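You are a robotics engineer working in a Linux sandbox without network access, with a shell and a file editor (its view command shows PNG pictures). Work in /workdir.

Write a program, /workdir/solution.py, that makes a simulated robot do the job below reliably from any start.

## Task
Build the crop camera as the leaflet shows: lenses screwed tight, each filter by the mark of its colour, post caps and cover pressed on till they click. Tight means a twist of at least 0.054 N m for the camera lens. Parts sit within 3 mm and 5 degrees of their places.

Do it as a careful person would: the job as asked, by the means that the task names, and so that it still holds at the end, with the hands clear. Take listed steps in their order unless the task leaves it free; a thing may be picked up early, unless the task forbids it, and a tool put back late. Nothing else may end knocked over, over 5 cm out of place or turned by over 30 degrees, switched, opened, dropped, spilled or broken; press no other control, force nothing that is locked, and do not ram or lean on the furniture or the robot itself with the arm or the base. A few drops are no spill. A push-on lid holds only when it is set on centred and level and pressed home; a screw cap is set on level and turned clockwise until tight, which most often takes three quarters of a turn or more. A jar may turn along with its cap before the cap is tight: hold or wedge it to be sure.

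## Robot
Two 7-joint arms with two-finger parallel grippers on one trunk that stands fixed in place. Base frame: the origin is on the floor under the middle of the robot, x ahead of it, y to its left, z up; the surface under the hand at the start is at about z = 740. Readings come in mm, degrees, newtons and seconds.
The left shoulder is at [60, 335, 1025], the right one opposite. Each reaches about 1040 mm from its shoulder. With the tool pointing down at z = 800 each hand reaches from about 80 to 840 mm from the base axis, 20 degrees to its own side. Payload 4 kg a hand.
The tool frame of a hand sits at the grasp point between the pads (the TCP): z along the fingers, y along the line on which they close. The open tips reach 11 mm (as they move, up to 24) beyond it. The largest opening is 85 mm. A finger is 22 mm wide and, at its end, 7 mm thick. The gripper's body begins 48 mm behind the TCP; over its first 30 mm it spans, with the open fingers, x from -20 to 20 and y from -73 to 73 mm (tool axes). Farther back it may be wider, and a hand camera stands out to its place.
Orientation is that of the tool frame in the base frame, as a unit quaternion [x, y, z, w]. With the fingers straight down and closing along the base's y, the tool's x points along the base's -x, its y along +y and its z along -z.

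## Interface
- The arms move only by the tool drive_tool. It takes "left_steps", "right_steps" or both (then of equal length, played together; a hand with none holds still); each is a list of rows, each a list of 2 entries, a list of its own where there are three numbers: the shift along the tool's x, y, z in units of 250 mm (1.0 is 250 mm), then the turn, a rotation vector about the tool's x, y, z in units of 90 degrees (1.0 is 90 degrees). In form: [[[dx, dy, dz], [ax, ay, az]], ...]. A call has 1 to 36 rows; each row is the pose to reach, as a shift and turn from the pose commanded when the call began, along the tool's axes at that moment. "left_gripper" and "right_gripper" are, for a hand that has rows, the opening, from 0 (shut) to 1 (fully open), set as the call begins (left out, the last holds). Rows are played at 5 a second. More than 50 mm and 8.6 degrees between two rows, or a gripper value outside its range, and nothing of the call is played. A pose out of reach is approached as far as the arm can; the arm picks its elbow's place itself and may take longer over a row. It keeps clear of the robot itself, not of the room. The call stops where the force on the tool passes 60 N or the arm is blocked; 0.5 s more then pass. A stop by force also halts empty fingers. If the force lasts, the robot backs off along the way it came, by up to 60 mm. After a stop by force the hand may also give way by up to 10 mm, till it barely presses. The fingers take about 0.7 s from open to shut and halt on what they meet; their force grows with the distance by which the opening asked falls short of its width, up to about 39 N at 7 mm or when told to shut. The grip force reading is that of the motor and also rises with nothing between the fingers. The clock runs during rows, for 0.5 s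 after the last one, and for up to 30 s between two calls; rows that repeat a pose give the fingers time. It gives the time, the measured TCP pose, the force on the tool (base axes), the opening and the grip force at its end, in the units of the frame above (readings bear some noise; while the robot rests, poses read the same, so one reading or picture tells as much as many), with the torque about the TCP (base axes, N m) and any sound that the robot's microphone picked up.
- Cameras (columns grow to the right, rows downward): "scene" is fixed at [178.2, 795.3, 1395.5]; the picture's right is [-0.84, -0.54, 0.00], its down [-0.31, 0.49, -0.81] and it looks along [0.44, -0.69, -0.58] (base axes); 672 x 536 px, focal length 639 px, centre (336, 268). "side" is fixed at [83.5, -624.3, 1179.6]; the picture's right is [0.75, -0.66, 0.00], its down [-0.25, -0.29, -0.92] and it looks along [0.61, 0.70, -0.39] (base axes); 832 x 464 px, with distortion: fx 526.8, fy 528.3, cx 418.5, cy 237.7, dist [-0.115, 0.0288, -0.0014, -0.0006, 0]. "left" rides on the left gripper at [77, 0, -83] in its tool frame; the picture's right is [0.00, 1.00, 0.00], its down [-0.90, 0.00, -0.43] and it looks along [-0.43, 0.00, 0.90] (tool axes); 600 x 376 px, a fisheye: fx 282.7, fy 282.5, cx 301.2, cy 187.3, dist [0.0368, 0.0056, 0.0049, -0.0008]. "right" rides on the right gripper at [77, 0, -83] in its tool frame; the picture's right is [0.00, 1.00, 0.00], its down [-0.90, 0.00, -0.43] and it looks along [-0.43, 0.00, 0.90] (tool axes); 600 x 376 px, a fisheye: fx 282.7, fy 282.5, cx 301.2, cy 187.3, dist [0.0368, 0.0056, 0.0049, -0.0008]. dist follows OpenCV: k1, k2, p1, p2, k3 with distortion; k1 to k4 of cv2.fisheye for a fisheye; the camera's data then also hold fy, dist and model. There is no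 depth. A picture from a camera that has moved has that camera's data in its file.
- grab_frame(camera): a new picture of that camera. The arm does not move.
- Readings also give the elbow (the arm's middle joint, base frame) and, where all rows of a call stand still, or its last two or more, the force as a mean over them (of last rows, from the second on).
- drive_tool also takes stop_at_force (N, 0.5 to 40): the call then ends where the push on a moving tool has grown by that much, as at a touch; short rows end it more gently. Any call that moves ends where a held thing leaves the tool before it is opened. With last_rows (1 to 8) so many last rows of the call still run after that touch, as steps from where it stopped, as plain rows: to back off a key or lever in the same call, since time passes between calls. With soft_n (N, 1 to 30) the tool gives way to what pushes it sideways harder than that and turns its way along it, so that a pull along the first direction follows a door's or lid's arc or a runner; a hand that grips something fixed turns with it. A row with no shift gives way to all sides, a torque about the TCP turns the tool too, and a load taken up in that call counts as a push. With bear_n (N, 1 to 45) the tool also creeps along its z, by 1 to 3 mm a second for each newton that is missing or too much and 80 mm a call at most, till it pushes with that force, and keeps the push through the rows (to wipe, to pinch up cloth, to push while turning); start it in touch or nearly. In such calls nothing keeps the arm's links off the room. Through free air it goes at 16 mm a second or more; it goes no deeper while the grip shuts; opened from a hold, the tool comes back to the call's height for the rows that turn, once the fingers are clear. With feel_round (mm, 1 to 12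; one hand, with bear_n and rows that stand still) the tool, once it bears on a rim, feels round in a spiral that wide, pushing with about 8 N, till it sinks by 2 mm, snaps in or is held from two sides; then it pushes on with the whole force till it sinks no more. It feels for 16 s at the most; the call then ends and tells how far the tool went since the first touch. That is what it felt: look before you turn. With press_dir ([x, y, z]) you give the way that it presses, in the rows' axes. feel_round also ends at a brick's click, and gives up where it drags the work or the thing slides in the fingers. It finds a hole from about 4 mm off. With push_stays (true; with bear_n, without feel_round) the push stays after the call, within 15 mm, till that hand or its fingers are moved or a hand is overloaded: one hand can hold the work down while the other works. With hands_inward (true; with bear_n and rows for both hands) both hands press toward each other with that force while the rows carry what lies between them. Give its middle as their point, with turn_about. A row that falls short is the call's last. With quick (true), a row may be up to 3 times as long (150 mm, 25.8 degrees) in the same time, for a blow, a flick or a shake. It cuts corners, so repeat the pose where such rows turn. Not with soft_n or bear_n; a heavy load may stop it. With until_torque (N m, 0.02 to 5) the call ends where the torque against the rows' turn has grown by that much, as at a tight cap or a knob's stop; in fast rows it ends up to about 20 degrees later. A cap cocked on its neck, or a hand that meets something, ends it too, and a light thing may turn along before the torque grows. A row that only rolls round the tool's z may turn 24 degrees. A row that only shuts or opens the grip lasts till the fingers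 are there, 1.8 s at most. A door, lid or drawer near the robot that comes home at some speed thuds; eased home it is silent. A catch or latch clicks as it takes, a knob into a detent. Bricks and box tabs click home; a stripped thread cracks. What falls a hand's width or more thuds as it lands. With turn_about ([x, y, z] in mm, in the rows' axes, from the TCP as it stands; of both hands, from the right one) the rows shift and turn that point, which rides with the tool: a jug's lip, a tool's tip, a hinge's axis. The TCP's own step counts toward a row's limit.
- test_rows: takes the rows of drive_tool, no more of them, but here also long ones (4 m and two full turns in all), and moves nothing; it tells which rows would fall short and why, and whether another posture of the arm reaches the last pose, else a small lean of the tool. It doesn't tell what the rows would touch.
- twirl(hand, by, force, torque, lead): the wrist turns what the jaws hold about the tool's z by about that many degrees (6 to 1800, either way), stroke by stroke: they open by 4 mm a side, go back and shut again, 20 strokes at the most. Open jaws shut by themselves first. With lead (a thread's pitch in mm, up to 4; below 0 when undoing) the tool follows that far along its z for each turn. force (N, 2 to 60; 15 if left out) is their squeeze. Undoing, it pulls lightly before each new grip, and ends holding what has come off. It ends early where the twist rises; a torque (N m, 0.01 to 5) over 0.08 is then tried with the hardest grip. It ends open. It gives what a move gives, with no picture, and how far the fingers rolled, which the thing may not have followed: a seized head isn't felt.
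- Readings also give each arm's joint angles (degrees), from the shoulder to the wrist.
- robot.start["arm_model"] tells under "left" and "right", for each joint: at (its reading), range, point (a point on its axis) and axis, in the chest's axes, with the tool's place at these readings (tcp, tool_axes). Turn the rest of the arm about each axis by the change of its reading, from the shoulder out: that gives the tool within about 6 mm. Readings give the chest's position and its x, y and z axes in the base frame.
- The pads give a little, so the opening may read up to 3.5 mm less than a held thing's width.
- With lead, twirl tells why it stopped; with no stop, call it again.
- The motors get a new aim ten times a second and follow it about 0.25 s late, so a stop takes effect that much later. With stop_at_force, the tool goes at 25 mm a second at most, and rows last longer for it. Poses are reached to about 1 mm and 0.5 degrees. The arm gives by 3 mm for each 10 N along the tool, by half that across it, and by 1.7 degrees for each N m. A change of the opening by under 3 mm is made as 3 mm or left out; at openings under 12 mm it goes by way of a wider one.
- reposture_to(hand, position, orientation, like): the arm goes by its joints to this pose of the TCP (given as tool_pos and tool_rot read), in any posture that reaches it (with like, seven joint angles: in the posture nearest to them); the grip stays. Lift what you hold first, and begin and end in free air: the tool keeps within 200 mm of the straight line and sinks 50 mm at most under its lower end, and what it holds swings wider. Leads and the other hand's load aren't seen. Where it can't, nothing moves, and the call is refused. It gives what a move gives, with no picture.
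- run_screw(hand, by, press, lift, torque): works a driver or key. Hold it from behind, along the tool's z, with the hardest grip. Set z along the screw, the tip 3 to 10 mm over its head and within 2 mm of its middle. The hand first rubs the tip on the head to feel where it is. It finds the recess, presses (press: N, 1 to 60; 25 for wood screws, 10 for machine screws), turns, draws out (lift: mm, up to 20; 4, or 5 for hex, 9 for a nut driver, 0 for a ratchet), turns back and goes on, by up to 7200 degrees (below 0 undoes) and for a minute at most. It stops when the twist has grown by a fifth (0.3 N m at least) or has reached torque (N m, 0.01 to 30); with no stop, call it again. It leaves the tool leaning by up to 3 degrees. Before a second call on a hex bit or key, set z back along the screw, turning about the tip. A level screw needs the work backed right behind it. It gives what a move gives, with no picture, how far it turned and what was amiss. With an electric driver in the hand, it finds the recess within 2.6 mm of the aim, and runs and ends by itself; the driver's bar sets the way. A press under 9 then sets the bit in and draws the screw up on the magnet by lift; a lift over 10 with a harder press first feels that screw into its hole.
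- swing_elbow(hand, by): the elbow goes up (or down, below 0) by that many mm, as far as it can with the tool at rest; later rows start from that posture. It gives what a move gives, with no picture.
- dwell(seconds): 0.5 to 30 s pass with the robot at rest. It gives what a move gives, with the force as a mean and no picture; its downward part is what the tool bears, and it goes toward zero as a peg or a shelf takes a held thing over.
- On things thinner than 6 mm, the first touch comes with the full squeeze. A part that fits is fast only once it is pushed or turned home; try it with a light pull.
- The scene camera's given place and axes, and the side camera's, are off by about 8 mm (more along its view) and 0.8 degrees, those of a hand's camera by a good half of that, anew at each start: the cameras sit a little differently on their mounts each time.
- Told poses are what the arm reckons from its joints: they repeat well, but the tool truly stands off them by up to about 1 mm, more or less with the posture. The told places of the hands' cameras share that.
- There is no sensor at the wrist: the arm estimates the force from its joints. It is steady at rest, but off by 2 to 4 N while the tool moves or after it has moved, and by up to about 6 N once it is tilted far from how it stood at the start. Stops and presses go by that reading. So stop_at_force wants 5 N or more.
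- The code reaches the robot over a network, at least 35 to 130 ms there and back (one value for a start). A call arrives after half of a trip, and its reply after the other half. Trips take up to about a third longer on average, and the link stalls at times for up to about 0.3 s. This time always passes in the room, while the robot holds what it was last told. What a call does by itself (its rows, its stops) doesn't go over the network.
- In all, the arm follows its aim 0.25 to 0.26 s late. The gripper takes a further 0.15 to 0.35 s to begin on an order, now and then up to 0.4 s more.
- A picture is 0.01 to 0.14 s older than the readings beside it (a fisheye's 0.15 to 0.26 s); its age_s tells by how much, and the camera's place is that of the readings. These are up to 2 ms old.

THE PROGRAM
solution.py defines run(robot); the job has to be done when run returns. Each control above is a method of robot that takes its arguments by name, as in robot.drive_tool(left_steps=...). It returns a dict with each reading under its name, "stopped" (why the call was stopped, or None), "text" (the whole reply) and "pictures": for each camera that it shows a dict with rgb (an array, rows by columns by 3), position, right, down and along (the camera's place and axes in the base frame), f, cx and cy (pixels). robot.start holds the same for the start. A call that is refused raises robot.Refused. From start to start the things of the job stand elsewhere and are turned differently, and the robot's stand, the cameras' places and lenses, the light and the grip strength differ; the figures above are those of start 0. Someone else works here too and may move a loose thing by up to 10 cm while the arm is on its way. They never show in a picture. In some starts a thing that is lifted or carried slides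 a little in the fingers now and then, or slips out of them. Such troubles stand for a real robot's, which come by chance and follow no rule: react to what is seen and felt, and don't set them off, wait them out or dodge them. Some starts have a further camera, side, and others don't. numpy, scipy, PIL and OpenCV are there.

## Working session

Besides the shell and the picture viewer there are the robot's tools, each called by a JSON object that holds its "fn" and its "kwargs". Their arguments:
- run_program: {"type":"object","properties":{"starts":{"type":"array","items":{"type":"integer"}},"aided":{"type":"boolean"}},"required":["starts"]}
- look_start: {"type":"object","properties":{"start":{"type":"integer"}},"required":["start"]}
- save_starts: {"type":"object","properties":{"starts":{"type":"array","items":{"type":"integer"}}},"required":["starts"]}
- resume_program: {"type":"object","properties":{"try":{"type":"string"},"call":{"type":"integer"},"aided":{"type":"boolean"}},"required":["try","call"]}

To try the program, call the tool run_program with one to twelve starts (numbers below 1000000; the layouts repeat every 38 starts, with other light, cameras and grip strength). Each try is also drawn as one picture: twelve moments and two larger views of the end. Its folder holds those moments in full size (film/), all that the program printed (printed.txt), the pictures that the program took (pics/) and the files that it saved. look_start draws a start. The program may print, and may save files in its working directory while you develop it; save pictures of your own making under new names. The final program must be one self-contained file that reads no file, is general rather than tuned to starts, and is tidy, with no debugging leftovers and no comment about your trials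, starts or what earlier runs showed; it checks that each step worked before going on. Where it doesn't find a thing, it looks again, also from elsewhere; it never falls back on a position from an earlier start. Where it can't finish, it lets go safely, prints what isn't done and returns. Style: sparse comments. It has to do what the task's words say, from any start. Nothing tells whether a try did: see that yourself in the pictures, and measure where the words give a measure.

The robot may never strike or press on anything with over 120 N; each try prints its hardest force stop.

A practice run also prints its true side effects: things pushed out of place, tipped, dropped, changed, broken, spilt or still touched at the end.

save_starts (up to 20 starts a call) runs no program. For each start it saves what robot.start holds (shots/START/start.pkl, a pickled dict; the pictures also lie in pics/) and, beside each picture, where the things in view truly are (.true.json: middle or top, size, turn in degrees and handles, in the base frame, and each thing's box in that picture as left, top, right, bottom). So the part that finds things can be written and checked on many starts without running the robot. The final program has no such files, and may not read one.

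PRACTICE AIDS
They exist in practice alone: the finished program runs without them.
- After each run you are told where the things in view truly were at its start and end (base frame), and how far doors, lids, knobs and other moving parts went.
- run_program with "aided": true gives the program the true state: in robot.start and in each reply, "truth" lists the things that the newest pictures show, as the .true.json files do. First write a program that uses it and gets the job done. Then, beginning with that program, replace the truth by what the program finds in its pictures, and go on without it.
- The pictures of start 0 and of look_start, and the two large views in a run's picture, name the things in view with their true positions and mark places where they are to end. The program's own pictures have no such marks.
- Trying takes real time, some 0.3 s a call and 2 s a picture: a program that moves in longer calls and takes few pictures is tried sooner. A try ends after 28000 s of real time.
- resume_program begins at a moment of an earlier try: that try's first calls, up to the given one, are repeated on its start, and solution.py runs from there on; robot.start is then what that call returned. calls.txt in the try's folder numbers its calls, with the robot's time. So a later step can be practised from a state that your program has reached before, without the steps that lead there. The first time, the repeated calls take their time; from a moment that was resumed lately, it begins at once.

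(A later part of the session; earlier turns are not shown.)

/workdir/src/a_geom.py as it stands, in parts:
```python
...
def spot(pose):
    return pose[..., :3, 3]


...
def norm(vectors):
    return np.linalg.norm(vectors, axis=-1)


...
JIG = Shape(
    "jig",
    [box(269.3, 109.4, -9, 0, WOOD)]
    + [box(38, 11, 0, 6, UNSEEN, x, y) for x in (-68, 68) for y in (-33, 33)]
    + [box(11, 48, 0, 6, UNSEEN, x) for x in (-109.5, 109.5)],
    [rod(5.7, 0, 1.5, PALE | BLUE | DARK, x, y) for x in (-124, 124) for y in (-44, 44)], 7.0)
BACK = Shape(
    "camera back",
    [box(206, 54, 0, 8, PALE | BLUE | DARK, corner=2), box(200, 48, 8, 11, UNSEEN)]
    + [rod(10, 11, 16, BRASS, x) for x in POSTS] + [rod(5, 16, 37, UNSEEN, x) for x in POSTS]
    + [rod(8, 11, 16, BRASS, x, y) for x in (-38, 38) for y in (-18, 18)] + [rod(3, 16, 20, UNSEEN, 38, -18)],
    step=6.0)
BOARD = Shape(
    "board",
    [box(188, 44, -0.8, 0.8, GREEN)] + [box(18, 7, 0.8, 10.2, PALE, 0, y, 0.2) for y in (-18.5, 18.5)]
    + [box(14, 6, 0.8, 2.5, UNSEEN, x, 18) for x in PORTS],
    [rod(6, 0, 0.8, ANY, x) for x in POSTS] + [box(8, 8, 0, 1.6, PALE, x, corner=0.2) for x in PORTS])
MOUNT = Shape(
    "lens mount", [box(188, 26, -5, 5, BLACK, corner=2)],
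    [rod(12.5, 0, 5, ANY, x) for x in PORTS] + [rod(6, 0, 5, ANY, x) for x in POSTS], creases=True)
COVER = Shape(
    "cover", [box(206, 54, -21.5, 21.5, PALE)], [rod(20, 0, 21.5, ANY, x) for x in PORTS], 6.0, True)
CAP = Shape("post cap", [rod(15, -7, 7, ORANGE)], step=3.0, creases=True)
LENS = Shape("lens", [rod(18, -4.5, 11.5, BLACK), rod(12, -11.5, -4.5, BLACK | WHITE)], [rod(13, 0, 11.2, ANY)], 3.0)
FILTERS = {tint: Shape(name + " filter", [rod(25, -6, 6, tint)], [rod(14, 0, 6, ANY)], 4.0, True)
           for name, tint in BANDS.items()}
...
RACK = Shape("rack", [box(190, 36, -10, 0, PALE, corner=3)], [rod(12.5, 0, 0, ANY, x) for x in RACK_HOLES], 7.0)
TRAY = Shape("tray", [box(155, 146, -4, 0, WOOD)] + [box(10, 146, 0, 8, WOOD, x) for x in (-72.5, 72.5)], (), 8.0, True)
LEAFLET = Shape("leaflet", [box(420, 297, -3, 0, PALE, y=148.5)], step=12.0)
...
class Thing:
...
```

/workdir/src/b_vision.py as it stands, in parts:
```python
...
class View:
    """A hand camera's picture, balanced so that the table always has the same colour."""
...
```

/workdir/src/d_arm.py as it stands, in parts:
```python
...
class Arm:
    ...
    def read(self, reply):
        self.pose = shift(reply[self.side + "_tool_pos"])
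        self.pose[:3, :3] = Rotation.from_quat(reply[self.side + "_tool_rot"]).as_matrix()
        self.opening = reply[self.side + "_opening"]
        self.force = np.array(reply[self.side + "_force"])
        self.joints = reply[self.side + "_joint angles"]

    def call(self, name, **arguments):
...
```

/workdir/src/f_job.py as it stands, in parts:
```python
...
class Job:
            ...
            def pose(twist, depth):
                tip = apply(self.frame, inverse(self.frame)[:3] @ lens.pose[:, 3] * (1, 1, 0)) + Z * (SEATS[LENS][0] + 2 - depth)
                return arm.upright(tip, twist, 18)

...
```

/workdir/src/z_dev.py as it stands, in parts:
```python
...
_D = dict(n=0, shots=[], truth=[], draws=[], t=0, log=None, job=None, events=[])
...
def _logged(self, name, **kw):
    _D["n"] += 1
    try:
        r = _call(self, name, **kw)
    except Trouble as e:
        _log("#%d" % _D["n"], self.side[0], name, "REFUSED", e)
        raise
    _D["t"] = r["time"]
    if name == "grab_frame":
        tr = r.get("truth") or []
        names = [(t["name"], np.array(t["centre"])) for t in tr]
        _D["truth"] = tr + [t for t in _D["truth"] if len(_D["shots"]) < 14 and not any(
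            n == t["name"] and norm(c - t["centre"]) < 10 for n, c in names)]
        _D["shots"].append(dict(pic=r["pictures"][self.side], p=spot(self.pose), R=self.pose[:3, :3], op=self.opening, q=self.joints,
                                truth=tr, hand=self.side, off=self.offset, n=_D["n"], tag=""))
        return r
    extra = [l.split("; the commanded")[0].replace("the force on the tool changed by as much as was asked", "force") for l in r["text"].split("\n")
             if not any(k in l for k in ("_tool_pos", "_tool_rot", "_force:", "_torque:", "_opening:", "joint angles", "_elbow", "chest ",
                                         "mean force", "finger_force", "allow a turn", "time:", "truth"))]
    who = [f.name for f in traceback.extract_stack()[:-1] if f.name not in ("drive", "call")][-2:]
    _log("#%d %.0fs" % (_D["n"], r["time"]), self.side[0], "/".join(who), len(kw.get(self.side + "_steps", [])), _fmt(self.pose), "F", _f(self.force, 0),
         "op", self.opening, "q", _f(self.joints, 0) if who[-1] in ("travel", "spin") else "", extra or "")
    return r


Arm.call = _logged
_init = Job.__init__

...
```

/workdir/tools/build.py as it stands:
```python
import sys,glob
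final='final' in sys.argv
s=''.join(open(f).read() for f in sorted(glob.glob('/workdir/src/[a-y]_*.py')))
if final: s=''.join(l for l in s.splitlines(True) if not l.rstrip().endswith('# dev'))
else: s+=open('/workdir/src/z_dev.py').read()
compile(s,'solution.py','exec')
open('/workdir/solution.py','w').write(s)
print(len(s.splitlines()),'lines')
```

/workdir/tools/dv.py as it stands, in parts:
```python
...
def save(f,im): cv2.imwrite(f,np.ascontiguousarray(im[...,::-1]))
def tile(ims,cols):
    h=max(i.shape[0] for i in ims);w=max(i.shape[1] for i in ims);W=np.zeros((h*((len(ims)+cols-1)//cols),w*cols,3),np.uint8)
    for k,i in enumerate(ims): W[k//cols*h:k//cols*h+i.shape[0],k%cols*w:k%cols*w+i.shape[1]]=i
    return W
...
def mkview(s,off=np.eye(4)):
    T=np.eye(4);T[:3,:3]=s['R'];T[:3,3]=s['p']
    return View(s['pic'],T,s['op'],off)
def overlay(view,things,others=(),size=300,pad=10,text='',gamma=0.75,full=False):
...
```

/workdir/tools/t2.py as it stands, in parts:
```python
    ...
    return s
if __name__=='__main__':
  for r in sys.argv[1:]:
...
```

{"fn": "run_program", "kwargs": {"starts": [0,4,6], "aided": true}}

```text
start 0: the program ran to its end; ended at 2 s after 2 calls; force stops 0; side effects: none; picture: runs/014_start0/film.png
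truly, at the start (base frame, mm): four-sensor board middle [489.0, 300.0, 745.0], turned -79.0 degrees; lens mount middle [703.0, 432.0, 751.0], turned -140.0 degrees; band filter middle [383.0, -147.0, 746.0], turned -127.0 degrees; band filter middle [513.0, 54.0, 746.0], turned 7.0 degrees; band filter middle [413.0, -228.0, 746.0], turned -161.0 degrees; band filter middle [468.0, -50.0, 746.0], turned -84.0 degrees; camera lens middle [616.0, 3.0, 751.0], turned -66.0 degrees; camera lens middle [659.0, -113.0, 749.0], turned -122.0 degrees; camera lens middle [610.0, -148.0, 754.0], turned -90.0 degrees; camera lens middle [534.0, -74.0, 749.0], turned -120.0 degrees; post cap middle [536.0, 161.0, 747.0], turned 108.0 degrees; post cap middle [468.0, 145.0, 747.0], turned 137.0 degrees; camera cover middle [836.0, -173.0, 762.0], turned 107.0 degrees; camera back middle [610.0, 150.0, 767.0], turned -90.0 degrees
truly, at the end (base frame, mm): four-sensor board middle [489.0, 300.0, 745.0], turned -79.0 degrees; lens mount middle [703.0, 432.0, 751.0], turned -140.0 degrees; band filter middle [383.0, -147.0, 746.0], turned -127.0 degrees; band filter middle [513.0, 54.0, 746.0], turned 7.0 degrees; band filter middle [413.0, -228.0, 746.0], turned -161.0 degrees; band filter middle [468.0, -50.0, 746.0], turned -84.0 degrees; camera lens middle [616.0, 3.0, 751.0], turned -66.0 degrees; camera lens middle [659.0, -113.0, 749.0], turned -122.0 degrees; camera lens middle [610.0, -148.0, 754.0], turned -90.0 degrees; camera lens middle [534.0, -74.0, 749.0], turned -120.0 degrees; post cap middle [536.0, 161.0, 747.0], turned 108.0 degrees; post cap middle [468.0, 145.0, 747.0], turned 137.0 degrees; camera cover middle [836.0, -173.0, 762.0], turned 107.0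 degrees; camera back middle [610.0, 150.0, 767.0], turned -90.0 degrees; camera leaflet middle [903.0, 208.0, 873.0], turned -92.0 degrees
ne 1118, in look_around
    views.append((arm, arm.look()))
                       ~~~~~~~~^^
  File "solution.py", line 776, in look
    picture = self.call("grab_frame", camera=self.side)["pictures"][self.side]
              ~~~~~~~~~^^^^^^^^^^^^^^^^^^^^^^^^^^^^^^^^
  File "solution.py", line 1547, in _logged
    r = _call(self, name, **kw)
  File "solution.py", line 771, in call
    self.read(reply)
    ~~~~~~~~~^^^^^^^
  File "solution.py", line 760, in read
    self.pose = shift(reply[self.side + "_tool_pos"])
                      ~~~~~^^^^^^^^^^^^^^^^^^^^^^^^^
KeyError: 'left_tool_pos'

start 4: the program ran to its end; ended at 2 s after 2 calls; force stops 0; side effects: none; picture: runs/014_start4/film.png
truly, at the start (base frame, mm): four-sensor board middle [777.0, 133.0, 745.0], turned 81.0 degrees; lens mount middle [491.0, 132.0, 745.0], turned 129.0 degrees; band filter middle [512.0, -319.0, 746.0], turned -63.0 degrees; band filter middle [499.0, -162.0, 746.0], turned -77.0 degrees; band filter middle [674.0, -521.0, 746.0], turned -130.0 degrees; band filter middle [491.0, -211.0, 746.0], turned -87.0 degrees; camera lens middle [693.0, -285.0, 749.0], turned -159.0 degrees; camera lens middle [627.0, -339.0, 749.0], turned -9.0 degrees; camera lens middle [626.0, -380.0, 749.0], turned 145.0 degrees; camera lens middle [755.0, -507.0, 749.0], turned 157.0 degrees; post cap middle [539.0, -95.0, 747.0], turned -117.0 degrees; post cap middle [561.0, -137.0, 747.0], turned -71.0 degrees; camera cover middle [900.0, -358.0, 762.0], turned -3.0 degrees; camera back middle [660.0, -50.0, 767.0], turned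 -90.0 degrees
truly, at the end (base frame, mm): four-sensor board middle [777.0, 133.0, 745.0], turned 81.0 degrees; lens mount middle [491.0, 132.0, 745.0], turned 129.0 degrees; band filter middle [512.0, -319.0, 746.0], turned -63.0 degrees; band filter middle [499.0, -162.0, 746.0], turned -77.0 degrees; band filter middle [674.0, -521.0, 746.0], turned -130.0 degrees; band filter middle [491.0, -211.0, 746.0], turned -87.0 degrees; camera lens middle [693.0, -285.0, 749.0], turned -159.0 degrees; camera lens middle [627.0, -339.0, 749.0], turned -9.0 degrees; camera lens middle [626.0, -380.0, 749.0], turned 145.0 degrees; camera lens middle [755.0, -507.0, 749.0], turned 157.0 degrees; post cap middle [539.0, -95.0, 747.0], turned -117.0 degrees; post cap middle [561.0, -137.0, 747.0], turned -71.0 degrees; camera cover middle [900.0, -358.0, 762.0], turned -3.0 degrees; camera back middle [660.0, -50.0, 767.0], turned -90.0 degrees; camera leaflet middle [961.0, 100.0, 873.0], turned -93.0 degrees
ne 1118, in look_around
    views.append((arm, arm.look()))
                       ~~~~~~~~^^
  File "solution.py", line 776, in look
    picture = self.call("grab_frame", camera=self.side)["pictures"][self.side]
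              ~~~~~~~~~^^^^^^^^^^^^^^^^^^^^^^^^^^^^^^^^
  File "solution.py", line 1547, in _logged
    r = _call(self, name, **kw)
  File "solution.py", line 771, in call
    self.read(reply)
    ~~~~~~~~~^^^^^^^
  File "solution.py", line 760, in read
    self.pose = shift(reply[self.side + "_tool_pos"])
                      ~~~~~^^^^^^^^^^^^^^^^^^^^^^^^^
KeyError: 'left_tool_pos'

start 6: the program ran to its end; ended at 1 s after 2 calls; force stops 0; side effects: none; picture: runs/014_start6/film.png
truly, at the start (base frame, mm): four-sensor board middle [773.0, 282.0, 745.0], turned -83.0 degrees; lens mount middle [398.0, 331.0, 745.0], turned -30.0 degrees; band filter middle [428.0, -178.0, 746.0], turned 129.0 degrees; band filter middle [486.0, 11.0, 746.0], turned 136.0 degrees; band filter middle [428.0, -237.0, 746.0], turned -49.0 degrees; band filter middle [584.0, -32.0, 746.0], turned -77.0 degrees; camera lens middle [660.0, -108.0, 754.0], turned -90.0 degrees; camera lens middle [660.0, -153.0, 754.0], turned -90.0 degrees; camera lens middle [625.0, -169.0, 749.0], turned -115.0 degrees; camera lens middle [613.0, -287.0, 749.0], turned 103.0 degrees; post cap middle [579.0, 88.0, 747.0], turned 145.0 degrees; post cap middle [530.0, -6.0, 747.0], turned -83.0 degrees; camera cover middle [783.0, -129.0, 762.0], turned -111.0 degrees; camera back middle [660.0, 100.0, 767.0], turned -90.0 degrees
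truly, at the end (base frame, mm): four-sensor board middle [773.0, 282.0, 745.0], turned -83.0 degrees; lens mount middle [398.0, 331.0, 745.0], turned -30.0 degrees; band filter middle [428.0, -178.0, 746.0], turned 129.0 degrees; band filter middle [486.0, 11.0, 746.0], turned 136.0 degrees; band filter middle [428.0, -237.0, 746.0], turned -49.0 degrees; band filter middle [584.0, -32.0, 746.0], turned -77.0 degrees; camera lens middle [660.0, -108.0, 754.0], turned -90.0 degrees; camera lens middle [660.0, -153.0, 754.0], turned -90.0 degrees; camera lens middle [625.0, -169.0, 749.0], turned -115.0 degrees; camera lens middle [613.0, -287.0, 749.0], turned 103.0 degrees; post cap middle [579.0, 88.0, 747.0], turned 145.0 degrees; post cap middle [530.0, -6.0, 747.0], turned -83.0 degrees; camera cover middle [783.0, -129.0, 762.0], turned -111.0 degrees; camera back middle [660.0, 100.0, 767.0], turned -90.0 degrees
ne 1118, in look_around
    views.append((arm, arm.look()))
                       ~~~~~~~~^^
  File "solution.py", line 776, in look
    picture = self.call("grab_frame", camera=self.side)["pictures"][self.side]
              ~~~~~~~~~^^^^^^^^^^^^^^^^^^^^^^^^^^^^^^^^
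  File "solution.py", line 1547, in _logged
    r = _call(self, name, **kw)
  File "solution.py", line 771, in call
    self.read(reply)
    ~~~~~~~~~^^^^^^^
  File "solution.py", line 760, in read
    self.pose = shift(reply[self.side + "_tool_pos"])
                      ~~~~~^^^^^^^^^^^^^^^^^^^^^^^^^
KeyError: 'left_tool_pos'
```

```bash
cd /workdir && python3 - <<'E'
def sub(f,a,b,n=1):
    s=open(f).read(); assert s.count(a)>=1,(f,a); open(f,'w').write(s.replace(a,b) if n==0 else s.replace(a,b,n))
sub('src/d_arm.py','self.call("grab_frame", camera=self.side)','self.robot.grab_frame(camera=self.side)')
s=open('src/z_dev.py').read()
i=s.index('    if name == "grab_frame":');j=s.index('    extra = [')
s=s[:i]+s[j:]
s=s.replace('''Arm.call = _logged
''','''def _look(self):
    _D["n"] += 1
    r = self.robot.grab_frame(camera=self.side)
    tr = r.get("truth") or []
    names = [(t["name"], np.array(t["centre"])) for t in tr]
    _D["truth"] = tr + [t for t in _D["truth"] if not any(n == t["name"] and norm(c - t["centre"]) < 10 for n, c in names)]
    _D["shots"].append(dict(pic=r["pictures"][self.side], p=spot(self.pose), R=self.pose[:3, :3], op=self.opening, q=self.joints,
                            truth=tr, hand=self.side, off=self.offset, n=_D["n"], tag=traceback.extract_stack()[-2].name))
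    return View(r["pictures"][self.side], self.pose, self.opening, self.offset)


Arm.call = _logged
Arm.look = _look
''')
open('src/z_dev.py','w').write(s)
E
cat > tools/ed.py <<'E'
def sub(f,a,b,n=1):
    f='/workdir/src/'+f if '/' not in f else f
    s=open(f).read(); assert s.count(a)>=1,(f,a); assert n==0 or s.count(a)==1,('many',f,a); open(f,'w').write(s.replace(a,b))
def between(f,a,b,new):
    f='/workdir/src/'+f if '/' not in f else f
    s=open(f).read(); i=s.index(a); j=s.index(b,i+1) if b else len(s); open(f,'w').write(s[:i]+new+s[j:])
E
python3 tools/build.py
```

```text
1597 lines
```

{"fn": "run_program", "kwargs": {"starts": [0,4,6], "aided": true}}

```text
start 0: the program ran to its end; ended at 521 s after 287 calls; force stops 0; side effects: none; picture: runs/015_start0/film.png
truly, at the start (base frame, mm): four-sensor board middle [489.0, 300.0, 745.0], turned -79.0 degrees; lens mount middle [703.0, 432.0, 751.0], turned -140.0 degrees; band filter middle [383.0, -147.0, 746.0], turned -127.0 degrees; band filter middle [513.0, 54.0, 746.0], turned 7.0 degrees; band filter middle [413.0, -228.0, 746.0], turned -161.0 degrees; band filter middle [468.0, -50.0, 746.0], turned -84.0 degrees; camera lens middle [616.0, 3.0, 751.0], turned -66.0 degrees; camera lens middle [659.0, -113.0, 749.0], turned -122.0 degrees; camera lens middle [610.0, -148.0, 754.0], turned -90.0 degrees; camera lens middle [534.0, -74.0, 749.0], turned -120.0 degrees; post cap middle [536.0, 161.0, 747.0], turned 108.0 degrees; post cap middle [468.0, 145.0, 747.0], turned 137.0 degrees; camera cover middle [836.0, -173.0, 762.0], turned 107.0 degrees; camera back middle [610.0, 150.0, 767.0], turned -90.0 degrees
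truly, at the end (base frame, mm): four-sensor board middle [610.0, 150.0, 770.0], turned -90.0 degrees; lens mount middle [610.0, 150.0, 772.0], turned -90.0 degrees; band filter middle [383.0, -147.0, 746.0], turned -127.0 degrees; band filter middle [513.0, 54.0, 746.0], turned 7.0 degrees; band filter middle [413.0, -228.0, 746.0], turned -161.0 degrees; band filter middle [468.0, -50.0, 746.0], turned -84.0 degrees; camera lens middle [616.0, 3.0, 751.0], turned -66.0 degrees; camera lens middle [659.0, -113.0, 749.0], turned -122.0 degrees; camera lens middle [610.0, -148.0, 754.0], turned -90.0 degrees; camera lens middle [534.0, -74.0, 749.0], turned -120.0 degrees; post cap middle [463.0, 89.0, 747.0], turned 110.0 degrees; post cap middle [462.0, 29.0, 747.0], turned 117.0 degrees; camera cover middle [836.0, -173.0, 762.0], turned 107.0 degrees
Stopped: left arm: stopped in row 3 (left hand): it sank and bears again, or is held from two sides; the commanded pose is now the measured one. Not done: post caps, lenses, filters, cover.

start 4: the program ran to its end; ended at 147 s after 70 calls; force stops 0; side effects: none; picture: runs/015_start4/film.png
truly, at the start (base frame, mm): four-sensor board middle [777.0, 133.0, 745.0], turned 81.0 degrees; lens mount middle [491.0, 132.0, 745.0], turned 129.0 degrees; band filter middle [512.0, -319.0, 746.0], turned -63.0 degrees; band filter middle [499.0, -162.0, 746.0], turned -77.0 degrees; band filter middle [674.0, -521.0, 746.0], turned -130.0 degrees; band filter middle [491.0, -211.0, 746.0], turned -87.0 degrees; camera lens middle [693.0, -285.0, 749.0], turned -159.0 degrees; camera lens middle [627.0, -339.0, 749.0], turned -9.0 degrees; camera lens middle [626.0, -380.0, 749.0],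 turned 145.0 degrees; camera lens middle [755.0, -507.0, 749.0], turned 157.0 degrees; post cap middle [539.0, -95.0, 747.0], turned -117.0 degrees; post cap middle [561.0, -137.0, 747.0], turned -71.0 degrees; camera cover middle [900.0, -358.0, 762.0], turned -3.0 degrees; camera back middle [660.0, -50.0, 767.0], turned -90.0 degrees
truly, at the end (base frame, mm): four-sensor board middle [794.0, 130.0, 745.0], turned 81.0 degrees; lens mount middle [491.0, 132.0, 745.0], turned 129.0 degrees; band filter middle [512.0, -319.0, 746.0], turned -63.0 degrees; band filter middle [499.0, -162.0, 746.0], turned -77.0 degrees; band filter middle [674.0, -521.0, 746.0], turned -130.0 degrees; band filter middle [491.0, -211.0, 746.0], turned -87.0 degrees; camera lens middle [693.0, -285.0, 749.0], turned -159.0 degrees; camera lens middle [627.0, -339.0, 749.0], turned -9.0 degrees; camera lens middle [626.0, -380.0, 749.0], turned 145.0 degrees; camera lens middle [755.0, -507.0, 749.0], turned 157.0 degrees; post cap middle [539.0, -95.0, 747.0], turned -117.0 degrees; post cap middle [561.0, -137.0, 747.0], turned -71.0 degrees; camera cover middle [900.0, -358.0, 762.0], turned -3.0 degrees
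Stopped: no way to take the board. Not done: board, lens mount, post caps, lenses, filters, cover.

start 6: the program ran to its end; ended at 506 s after 292 calls; force stops 0; side effects: none; picture: runs/015_start6/film.png
truly, at the start (base frame, mm): four-sensor board middle [773.0, 282.0, 745.0], turned -83.0 degrees; lens mount middle [398.0, 331.0, 745.0], turned -30.0 degrees; band filter middle [428.0, -178.0, 746.0], turned 129.0 degrees; band filter middle [486.0, 11.0, 746.0], turned 136.0 degrees; band filter middle [428.0, -237.0, 746.0], turned -49.0 degrees; band filter middle [584.0, -32.0, 746.0], turned -77.0 degrees; camera lens middle [660.0, -108.0, 754.0], turned -90.0 degrees; camera lens middle [660.0, -153.0, 754.0], turned -90.0 degrees; camera lens middle [625.0, -169.0, 749.0], turned -115.0 degrees; camera lens middle [613.0, -287.0, 749.0], turned 103.0 degrees; post cap middle [579.0, 88.0, 747.0], turned 145.0 degrees; post cap middle [530.0, -6.0, 747.0], turned -83.0 degrees; camera cover middle [783.0, -129.0, 762.0], turned -111.0 degrees; camera back middle [660.0, 100.0, 767.0], turned -90.0 degrees
truly, at the end (base frame, mm): four-sensor board middle [661.0, 100.0, 770.0], turned -90.0 degrees; lens mount middle [660.0, 100.0, 772.0], turned -90.0 degrees; band filter middle [428.0, -178.0, 746.0], turned 129.0 degrees; band filter middle [485.0, 10.0, 746.0], turned 135.0 degrees; band filter middle [428.0, -237.0, 746.0], turned -49.0 degrees; band filter middle [584.0, -32.0, 746.0], turned -77.0 degrees; camera lens middle [660.0, -108.0, 754.0], turned -90.0 degrees; camera lens middle [660.0, -153.0, 754.0], turned -90.0 degrees; camera lens middle [625.0, -169.0, 749.0], turned -115.0 degrees; camera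 lens middle [613.0, -287.0, 749.0], turned 103.0 degrees; post cap middle [498.0, 28.0, 749.0], turned -89.0 degrees; post cap middle [694.0, 278.0, 747.0], turned 123.0 degrees; camera cover middle [783.0, -129.0, 762.0], turned -111.0 degrees
Stopped: the post cap does not click. Not done: post caps, lenses, filters, cover.
```

```bash
cd /workdir; cut -c1-230 runs/015_start0/log.txt | sed -n '1,135p'
```

```text
#1 2s l look_around/travel 7 [548.0,231.0,962.5 yaw -0 tilt 12 roll 0] F -1,-1,-1 op 85.1 q -4,41,-27,68,14,86,158 
#3 6s l look_around/travel 14 [599.7,353.6,960.4 yaw 90 tilt 15 roll 0] F 1,-1,1 op 85.1 q -16,37,-9,72,-9,74,101 
#5 9s l look_around/travel 15 [675.3,260.1,956.4 yaw 180 tilt 20 roll -0] F 1,-2,1 op 85.1 q 19,33,18,82,-12,46,2 
#7 12s l park/travel 11 [379.4,449.6,999.2 yaw -152 tilt 0 roll -0] F 0,-1,1 op 85.1 q 7,8,32,108,-5,65,-2 
#8 14s r look_around/travel 6 [548.0,-229.8,962.8 yaw -0 tilt 12 roll -0] F 1,1,-1 op 85.1 q -14,48,-53,67,30,91,146 
#10 18s r look_around/travel 14 [600.6,-352.7,960.1 yaw -90 tilt 15 roll 0] F -1,2,1 op 85.1 q -30,42,-37,71,9,74,88 
#12 22s r look_around/travel 15 [676.6,-259.0,955.6 yaw 180 tilt 20 roll -0] F 1,-1,1 op 85.1 q 5,33,-4,81,7,46,-12 
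#14 26s r look_at/travel 13 [544.5,144.9,882.7 yaw 111 tilt 12 roll 0] F 0,-0,-1 op 85.1 q 51,69,15,20,-3,97,-114 
#16 30s r look_at/travel 17 [569.6,115.1,843.5 yaw -139 tilt 12 roll 0] F -0,-1,0 op 85.1 q 36,52,-11,65,12,52,-7 
#18 34s r look_at/travel 17 [598.1,87.3,872.1 yaw -29 tilt 12 roll 0] F 1,1,-1 op 85.1 q 28,72,-35,19,22,97,111 
    calibrated right 4.00,-1.06,-0.97 0.14,0.10,0.09 <jig q0.00 610.1,149.8,768.0 t0 y-90 | ERR 0.1,-0.2,1.0 t0 y-90> 
#20 39s r park/travel 17 [380.4,-450.3,1000.4 yaw -82 tilt 0 roll 0] F 2,2,-1 op 85.1 q -46,10,-29,106,5,65,113 
#21 42s l look_at/travel 13 [610.7,97.6,883.0 yaw -88 tilt 12 roll 0] F 1,-2,0 op 85.1 q 43,54,37,58,-18,78,-106 
#23 46s l look_at/travel 17 [560.8,166.2,843.7 yaw 161 tilt 12 roll -0] F 2,-1,-2 op 85.1 q 19,35,2,101,-2,32,3 
#25 50s l look_at/travel 17 [643.2,190.8,872.4 yaw 52 tilt 12 roll -0] F -2,-0,-1 op 85.1 q -5,57,-33,56,16,77,108 
    calibrated left -0.62,0.82,0.77 0.08,-0.05,-0.14 <jig q0.00 609.8,149.7,768.0 t0 y-90 | ERR -0.2,-0.3,1.0 t0 y-90> 
    stock
      <leaflet q0.49 808.6,211.2,742.2 t62 y-92>
      <cover q0.73 836.6,-172.9,762.5 t0 y107 | ERR 0.6,0.1,0.5 t0 y107>
      <rack q0.55 609.8,-125.7,750.7 t0 y90>
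      <board q0.67 488.3,300.2,746.8 t0 y-79 | ERR -0.7,0.2,1.8 t0 y-79>
      <lens mount q0.73 703.3,432.0,752.7 t5 y40 | ERR 0.3,0.0,1.7 t5 y-140>
      <tray q0.54 599.3,435.5,744.1 t0 y90>
      <green filter q0.78 382.3,-146.8,745.6 t0 y-28 | ERR -0.7,0.2,-0.4 t0 y-127>
      <red filter q0.80 512.6,53.0,745.4 t0 y-58 | ERR -0.4,-1.0,-0.6 t0 y7>
      <purple filter q0.57 412.8,-228.9,745.7 t1 y-3 | ERR -0.2,-0.9,-0.3 t0 y-161>
      <yellow filter q0.55 467.2,-51.8,745.7 t0 y13 | ERR -0.8,-1.8,-0.3 t0 y-84>
      <post cap q0.69 467.4,145.5,746.9 t0 y148 | ERR -0.6,0.5,-0.1 t0 y137>
      <post cap q0.67 535.6,160.4,746.8 t1 y-137 | ERR -0.4,-0.6,-0.2 t0 y108>
      <lens q0.58 659.3,-117.4,748.5 t87 y-116 | ERR 0.3,-4.4,-0.5 t90 y-122>
      <lens q0.58 533.1,-77.7,746.9 t85 y-117 | ERR -0.9,-3.7,-2.1 t90 y-120>
      <lens q0.57 610.6,-147.4,755.2 t1 y122 | ERR 0.6,0.6,1.2 t0 y-90>
      <lens q0.55 825.7,3.5,748.4 t94 y-116 | ERR 166.7,116.5,-0.6 t90 y-122> 
    plan True 0.80 left [488.4,300.1,764.4 yaw -79 tilt 0 roll -0] <board q0.67 488.3,300.2,746.8 t0 y-79 | ERR -0.7,0.2,1.8 t0 y-79> 
#27 63s l pick/travel 20 [540.0,263.8,834.0 yaw -155 tilt 4 roll 1] F 1,-1,-1 op 85.1 q 11,39,8,94,-10,51,-22 
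#28 66s l pick/travel 12 [488.6,300.9,814.3 yaw -79 tilt 0 roll 0] F 1,-0,0 op 85.1 q 25,37,31,109,-27,42,-80 
    update <board q0.75 488.2,300.7,747.3 t0 y-79 | ERR -0.8,0.7,2.3 t0 y-79> S12
    plan True 0.80 left [488.2,300.7,763.3 yaw -79 tilt 0 roll 0] <board q0.75 488.2,300.7,747.3 t0 y-79 | ERR -0.8,0.7,2.3 t0 y-79> 
#30 68s l attempt/pick 5 [488.2,301.3,785.7 yaw -79 tilt 0 roll -0] F 1,-1,1 op 85.1 q  
    update <board q0.73 488.2,300.6,747.5 t1 y-79 | ERR -0.8,0.6,2.5 t0 y-79> S13
#32 71s l pick/move 5 [488.3,301.2,785.8 yaw -79 tilt 0 roll -0] F 1,-1,1 op 62.3 q  
#33 73s l pick/creep 8 [488.6,300.9,764.1 yaw -79 tilt 0 roll -0] F 1,0,1 op 62.3 q  
#34 75s l pick/grip 1 [488.6,300.8,764.2 yaw -79 tilt 0 roll -0] F 1,0,1 op 43.2 q  
#35 77s l attempt/pick 8 [488.5,301.5,813.8 yaw -79 tilt 0 roll -0] F 1,-2,-1 op 43.2 q  
    load <board q0.76 488.5,301.4,797.3 t0 y-79 | ERR -0.5,0.4,2.3 t0 y-79> change 0.02,0.08,-0.18 S14
    goal 0.02 [609.8,149.9,788.1 yaw -90 tilt 0 roll -0] 
#37 79s l line_up/travel 7 [609.9,149.9,831.4 yaw -90 tilt 0 roll -0] F 2,-1,0 op 43.2 q 33,50,29,74,-25,62,-90 
    load <board q0.74 609.8,149.7,814.8 t0 y-90 | ERR -0.2,0.7,1.8 t0 y-90> change -0.08,-0.02,0.03 S15
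    work 0.76 77 <jig q0.00 609.8,150.7,768.4 t0 y-90 | ERR -0.2,0.7,1.4 t0 y-90> 
    work 0.36 8 <jig q0.00 609.8,150.7,768.4 t0 y-90 | ERR -0.2,0.7,1.4 t0 y-90> 
#39 81s l line_up/move 4 [610.1,151.7,815.9 yaw -90 tilt 1 roll -1] F 2,-1,-0 op 43.2 q  
    load <board q0.76 609.9,151.6,799.4 t1 y-90 | ERR -0.1,0.6,2.4 t1 y-90> change 0.03,0.03,-0.04 S16
    work 0.73 82 <jig q0.00 609.9,150.3,768.7 t0 y-90 | ERR -0.1,0.3,1.7 t0 y-90> 
    work 0.47 8 <jig q0.00 609.9,150.3,768.7 t0 y-90 | ERR -0.1,0.3,1.7 t0 y-90> 
#41 82s l line_up/move 3 [609.5,150.4,813.7 yaw -90 tilt 0 roll -0] F 1,2,-1 op 43.2 q  
#42 86s l set_in/creep 16 [610.2,150.2,789.2 yaw -90 tilt 0 roll -0] F 0,0,-1 op 43.2 q  ['stopped in row 16 (left hand): force']
    down 0.48 
#43 87s l let_go/grip 1 [610.2,150.1,789.1 yaw -90 tilt 0 roll -0] F 0,-0,-1 op 58.4 q  
#44 89s l attempt/let_go 5 [610.3,150.2,834.1 yaw -90 tilt 0 roll -0] F 1,0,-0 op 58.4 q  
#45 91s l attempt/move 5 [610.3,150.2,833.9 yaw -90 tilt 0 roll -0] F 1,0,-0 op 85.1 q  
    work 0.76 184 <jig q0.00 609.9,150.1,768.3 t0 y-90 | ERR -0.1,0.1,1.3 t0 y-90> 
    work 0.69 77 <jig q0.00 610.0,150.1,768.3 t0 y-90 | ERR 0.0,0.1,1.3 t0 y-90> 
    check <board q0.65 610.2,150.0,772.3 t1 y-90 | ERR 0.2,0.0,2.3 t0 y-90> 0.38,-0.27,0.14 S17
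#47 93s l look_at/travel 4 [610.1,97.0,840.2 yaw -90 tilt 12 roll -0] F 1,-0,-1 op 85.1 q 43,56,34,62,-18,73,-105 
    work 0.66 334 <jig q0.00 610.1,149.6,768.7 t0 y-90 | ERR 0.1,-0.4,1.7 t0 y-90> 
    work 0.61 232 <jig q0.00 610.2,149.6,768.7 t0 y-90 | ERR 0.2,-0.4,1.7 t0 y-90> 
    marks [[1.0, 0.0, 0.0, 0.0], [0.0, 1.0, 0.0, 0.0], [0.0, 0.0, 1.0, 0.0], [0.0, 0.0, 0.0, 1.0]] (0, 1, 2, 3) 
    plan True 5.46 left [684.2,417.9,776.2 yaw 40 tilt 5 roll -4] <lens mount q0.73 703.3,432.0,752.7 t5 y40 | ERR 0.3,0.0,1.7 t5 y-140> 
#49 99s l pick/travel 20 [657.8,312.2,830.7 yaw 117 tilt 0 roll -0] F -0,-4,-2 op 85.1 q -3,51,-10,69,9,61,55 
#50 102s l pick/travel 12 [681.9,420.8,826.3 yaw 41 tilt 5 roll -4] F -0,-2,-1 op 85.1 q -23,59,-31,58,23,69,137 
    update <lens mount q0.72 703.1,431.7,753.0 t5 y40 | ERR 0.1,-0.3,2.0 t5 y-140> S19
    plan True 5.47 left [684.0,417.6,776.6 yaw 40 tilt 5 roll -4] <lens mount q0.72 703.1,431.7,753.0 t5 y40 | ERR 0.1,-0.3,2.0 t5 y-140> 
#52 106s l attempt/pick 5 [682.7,418.6,799.1 yaw 41 tilt 5 roll -4] F -2,-1,0 op 85.1 q  
    update <lens mount q0.73 703.1,431.8,753.0 t5 y40 | ERR 0.1,-0.2,2.0 t5 y-140> S20
#54 108s l pick/move 5 [682.8,418.7,799.3 yaw 41 tilt 5 roll -4] F -2,-1,0 op 36.1 q  
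#55 110s l pick/creep 8 [683.7,417.4,776.2 yaw 41 tilt 5 roll -4] F -0,-2,-0 op 36.1 q  
#56 112s l pick/grip 1 [683.9,417.5,776.7 yaw 41 tilt 5 roll -4] F -0,-2,0 op 26.0 q  
#57 114s l attempt/pick 8 [681.4,420.6,826.9 yaw 41 tilt 6 roll -4] F 0,-1,-2 op 26.0 q  
    load <lens mount q0.78 700.6,434.8,803.3 t5 y40 | ERR -0.4,-0.2,2.3 t5 y-140> change 0.00,0.09,-0.12 S21
    goal 1.16 [610.4,124.4,796.0 yaw 90 tilt 0 roll -0] 
#59 117s l line_up/travel 10 [610.3,124.1,837.5 yaw 90 tilt 1 roll -0] F 1,1,-3 op 26.0 q 13,50,-16,72,14,60,60 
    load <lens mount q0.66 610.3,149.3,815.5 t0 y90 | ERR -0.7,-0.7,2.5 t0 y-90> change 0.02,0.03,-0.17 S22
    work 0.65 197 <jig q0.00 610.3,148.9,768.7 t0 y-90 | ERR 0.3,-1.1,1.7 t0 y-90> 
    work 0.52 105 <jig q0.00 610.3,148.8,768.7 t0 y-90 | ERR 0.3,-1.2,1.7 t0 y-90> 
#61 119s l line_up/move 4 [610.3,124.2,820.7 yaw 90 tilt 0 roll -0] F -1,-3,-0 op 26.0 q  
    load <lens mount q0.65 610.4,149.3,798.7 t0 y90 | ERR -0.6,-0.7,1.7 t0 y-90> change 0.00,-0.03,-0.02 S23
    work 0.66 178 <jig q0.00 610.1,149.2,768.3 t0 y-90 | ERR 0.1,-0.8,1.3 t0 y-90> 
    work 0.55 98 <jig q0.00 610.1,149.1,768.3 t0 y-90 | ERR 0.1,-0.9,1.3 t0 y-90> 
#63 120s l line_up/move 3 [610.6,124.2,818.9 yaw 90 tilt 0 roll 0] F -1,-3,-0 op 26.0 q  
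#64 124s l set_in/creep 15 [610.6,124.3,795.6 yaw 90 tilt 0 roll 0] F -2,-0,0 op 26.0 q  ['stopped in row 15 (left hand): force']
    down 0.28 
#65 125s l let_go/grip 1 [610.7,124.2,795.7 yaw 90 tilt 0 roll 0] F -1,-1,0 op 33.6 q  
#66 127s l attempt/let_go 5 [609.7,124.4,840.6 yaw 90 tilt 0 roll 0] F 1,-1,-1 op 33.6 q  
#67 129s l attempt/move 5 [609.8,124.5,840.7 yaw 90 tilt 0 roll 0] F 1,-1,-1 op 84.9 q  
    work 0.65 337 <jig q0.00 610.4,149.4,768.3 t0 y-90 | ERR 0.4,-0.6,1.3 t0 y-90> 
    work 0.57 184 <jig q0.00 610.4,149.4,768.3 t0 y-90 | ERR 0.4,-0.6,1.3 t0 y-90> 
    check <lens mount q0.53 610.5,149.2,773.7 t1 y-90 | ERR -0.5,-0.8,1.7 t0 y-90> 0.38,0.07,0.39 S24
    plan True 1.63 left [467.5,145.4,766.5 yaw 150 tilt 0 roll -0] <post cap q0.69 467.4,145.5,746.9 t0 y148 | ERR -0.6,0.5,-0.1 t0 y137> 
#69 133s l pick/travel 10 [467.6,145.3,816.7 yaw 150 tilt 1 roll 0] F 1,-1,-0 op 84.9 q 24,36,-1,103,1,41,5 
    update <post cap q0.64 467.5,145.3,746.7 t1 y141 | ERR -0.5,0.3,-0.3 t0 y137> S25
    plan True 1.79 left [467.8,145.0,766.3 yaw 135 tilt 1 roll 0] <post cap q0.64 467.5,145.3,746.7 t1 y141 | ERR -0.5,0.3,-0.3 t0 y137> 
#71 136s l attempt/pick 6 [467.1,145.4,789.0 yaw 135 tilt 1 roll -0] F 1,-0,1 op 84.9 q  
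    update <post cap q0.61 467.7,145.3,747.6 t1 y140 | ERR -0.3,0.3,0.6 t0 y137> S26
#73 138s l pick/move 5 [467.8,144.6,788.3 yaw 135 tilt 1 roll -0] F 2,-0,-0 op 25.3 q  
#74 140s l pick/creep 8 [468.1,145.1,766.2 yaw 135 tilt 1 roll -0] F 2,0,-0 op 25.3 q  
#75 142s l pick/grip 1 [468.0,145.2,766.1 yaw 135 tilt 1 roll -0] F 2,0,-0 op 14.7 q  
#76 144s l attempt/pick 8 [468.1,145.4,816.8 yaw 135 tilt 1 roll -0] F 1,-2,-0 op 14.7 q  
    load <post cap q0.24 466.9,146.6,796.9 t5 y134 | ERR -1.1,0.6,-1.1 t0 y137> change -1.37,0.05,1.34 S27
    goal 0.03 [610.2,235.5,804.9 yaw 145 tilt 0 roll 0] 
#78 146s l line_up/travel 7 [610.2,235.9,835.1 yaw 145 tilt 0 roll 0] F 1,-1,-0 op 14.7 q 8,45,-3,79,2,55,23 
    load <post cap q0.45 608.8,236.7,814.8 t2 y136 | ERR -1.2,0.7,-1.2 t1 y147> change -1.76,0.08,1.74 S28
    work 0.57 436 <jig q0.00 611.1,149.4,768.4 t0 y-90 | ERR 1.1,-0.6,1.4 t0 y-90> 
    work 0.52 335 <jig q0.00 611.1,149.4,768.4 t0 y-90 | ERR 1.1,-0.6,1.4 t0 y-90> 
#80 148s l line_up/move 4 [611.7,235.1,821.0 yaw 145 tilt 2 roll 1] F 2,-1,-1 op 14.7 q  
    load <post cap q0.48 610.2,235.7,799.6 t1 y-52 | ERR -1.8,1.7,-2.4 t3 y147> change -0.61,-0.05,1.07 S29
    work 0.58 434 <jig q0.00 610.9,149.8,768.5 t1 y-90 | ERR 0.9,-0.2,1.5 t0 y-90> 
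    work 0.50 319 <jig q0.00 610.9,149.8,768.5 t1 y-90 | ERR 0.9,-0.2,1.5 t0 y-90> 
#82 149s l line_up/move 3 [612.5,235.1,820.1 yaw 145 tilt 2 roll 1] F 1,-1,-1 op 14.7 q  
#83 151s l set_in/creep 9 [613.0,235.1,811.9 yaw 145 tilt 2 roll 1] F 2,-0,1 op 14.7 q  ['stopped in row 7 (left hand): force']
    down 4.14 
#84 157s l set_in/feel 3 [609.9,237.2,804.1 yaw 145 tilt 2 roll 1] F 1,-2,1 op 14.7 q  ['the left tool went since the first touch: [-3.1, 2.1, -7.7]', 'stopped in row 3 (left hand): it sank and bears again, or is held from two sid
    TROUBLE left arm: stopped in row 3 (left hand): it sank and bears again, or is held from two sides; the commanded pose is now the measured one 
#85 159s l recover/move 4 [610.6,237.7,848.6 yaw 145 tilt 2 roll 1] F 0,0,-2 op 14.7 q  
    goal 0.10 [460.7,28.3,768.4 yaw 105 tilt 1 roll 1] 
#86 162s l put_down/travel 10 [461.1,28.0,787.4 yaw 105 tilt 1 roll 1] F -2,-2,0 op 14.7 q 28,44,-13,94,12,42,29 
    load <post cap q0.45 460.2,30.1,765.6 t1 y-121 | ERR -0.8,2.1,-2.4 t3 y107> change -0.41,0.02,0.38 S30
#88 163s l put_down/move 1 [460.8,28.1,782.9 yaw 105 tilt 1 roll 0] F -1,-2,0 op 14.7 q  
#89 165s l put_down/creep 8 [461.0,27.8,766.4 yaw 105 tilt 1 roll 0] F 0,0,-1 op 14.7 q  ['stopped in row 8 (left hand): force']
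#90 167s l let_go/grip 1 [461.1,27.7,766.4 yaw 105 tilt 1 roll 0] F 0,-0,-2 op 22.1 q  
#91 168s l put_down/let_go 5 [460.6,28.4,811.7 yaw 105 tilt 1 roll 0] F 1,-0,-2 op 22.1 q  
    plan True 1.65 left [535.8,160.5,766.5 yaw -165 tilt 1 roll 0] <post cap q0.67 535.6,160.4,746.8 t1 y-137 | ERR -0.4,-0.6,-0.2 t0 y108> 
#92 172s l pick/travel 14 [536.0,161.0,817.0 yaw -165 tilt 0 roll 0] F 1,-0,1 op 85.1 q 25,41,10,92,-10,47,-26 
    update <post cap q0.66 535.8,160.6,746.7 t1 y-149 | ERR -0.2,-0.4,-0.3 t0 y108> S31
    plan True 2.02 left [536.2,160.8,766.3 yaw 180 tilt 1 roll 1] <post cap q0.66 535.8,160.6,746.7 t1 y-149 | ERR -0.2,-0.4,-0.3 t0 y108> 
#94 175s l attempt/pick 6 [535.9,161.4,787.9 yaw 180 tilt 1 roll 1] F 0,-2,1 op 85.1 q  
```

```bash
cd /workdir && cat > tools/dr.py <<'E'
exec(open('/workdir/tools/dv.py').read())
SH={s.name:s for s in [JIG,BACK,BOARD,MOUNT,COVER,CAP,LENS,RACK,TRAY,LEAFLET,*FILTERS.values()]}
def load(run):
    D=pickle.load(open(f'/workdir/runs/{run}/shots.pkl','rb'))
    for s in D['shots']: s['pic']['rgb']=cv2.imdecode(s['pic']['rgb'],1)
    return D
def unpack(ts): return [Thing(SH[n],p,q) for n,p,q in ts]
def vw(D,i,off=None):
    s=D['shots'][i];return mkview(s,s['off'] if off is None else off)
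if __name__=='__main__':
    # dr.py run cols size item...   item = shot[:tag] or shot:raw or shot:full
    D=load(sys.argv[1]);cols=int(sys.argv[2]);size=int(sys.argv[3]);ims=[]
    for it in sys.argv[4:]:
        i,_,tag=it.partition(':');i=int(i);v=vw(D,i)
        if tag=='raw': im=cv2.resize(v.picture['rgb'],(size,size*376//600),interpolation=cv2.INTER_CUBIC);cv2.putText(im,str(i),(2,11),0,0.4,(255,255,0),1);ims.append(im);continue
        ds=[d for d in D['draws'] if d['shot']==i and (tag in('','full') or d['tag']==tag)]
        if tag=='full':
            ims.append(overlay(v,unpack(ds[-1]['things']+ds[-1]['others']),size=(size,size*376//600),full=True,text=str(i)));continue
        for d in ds:
            if tag or d['tag']!='work':
                ts=unpack(d['things']);ims.append(overlay(v,ts,[o for o in unpack(d['others']) if o.shape is not ts[0].shape or norm(o.position-ts[0].position)>12],size,text='%d %s q%.2f'%(i,d['tag'],ts[0].quality)))
    save('/workdir/v/a.png',tile(ims,cols))
E
python3 tools/dr.py 015_start0 4 300 25 26 27 28 29 30 31 32
```

```text
(no output)
```

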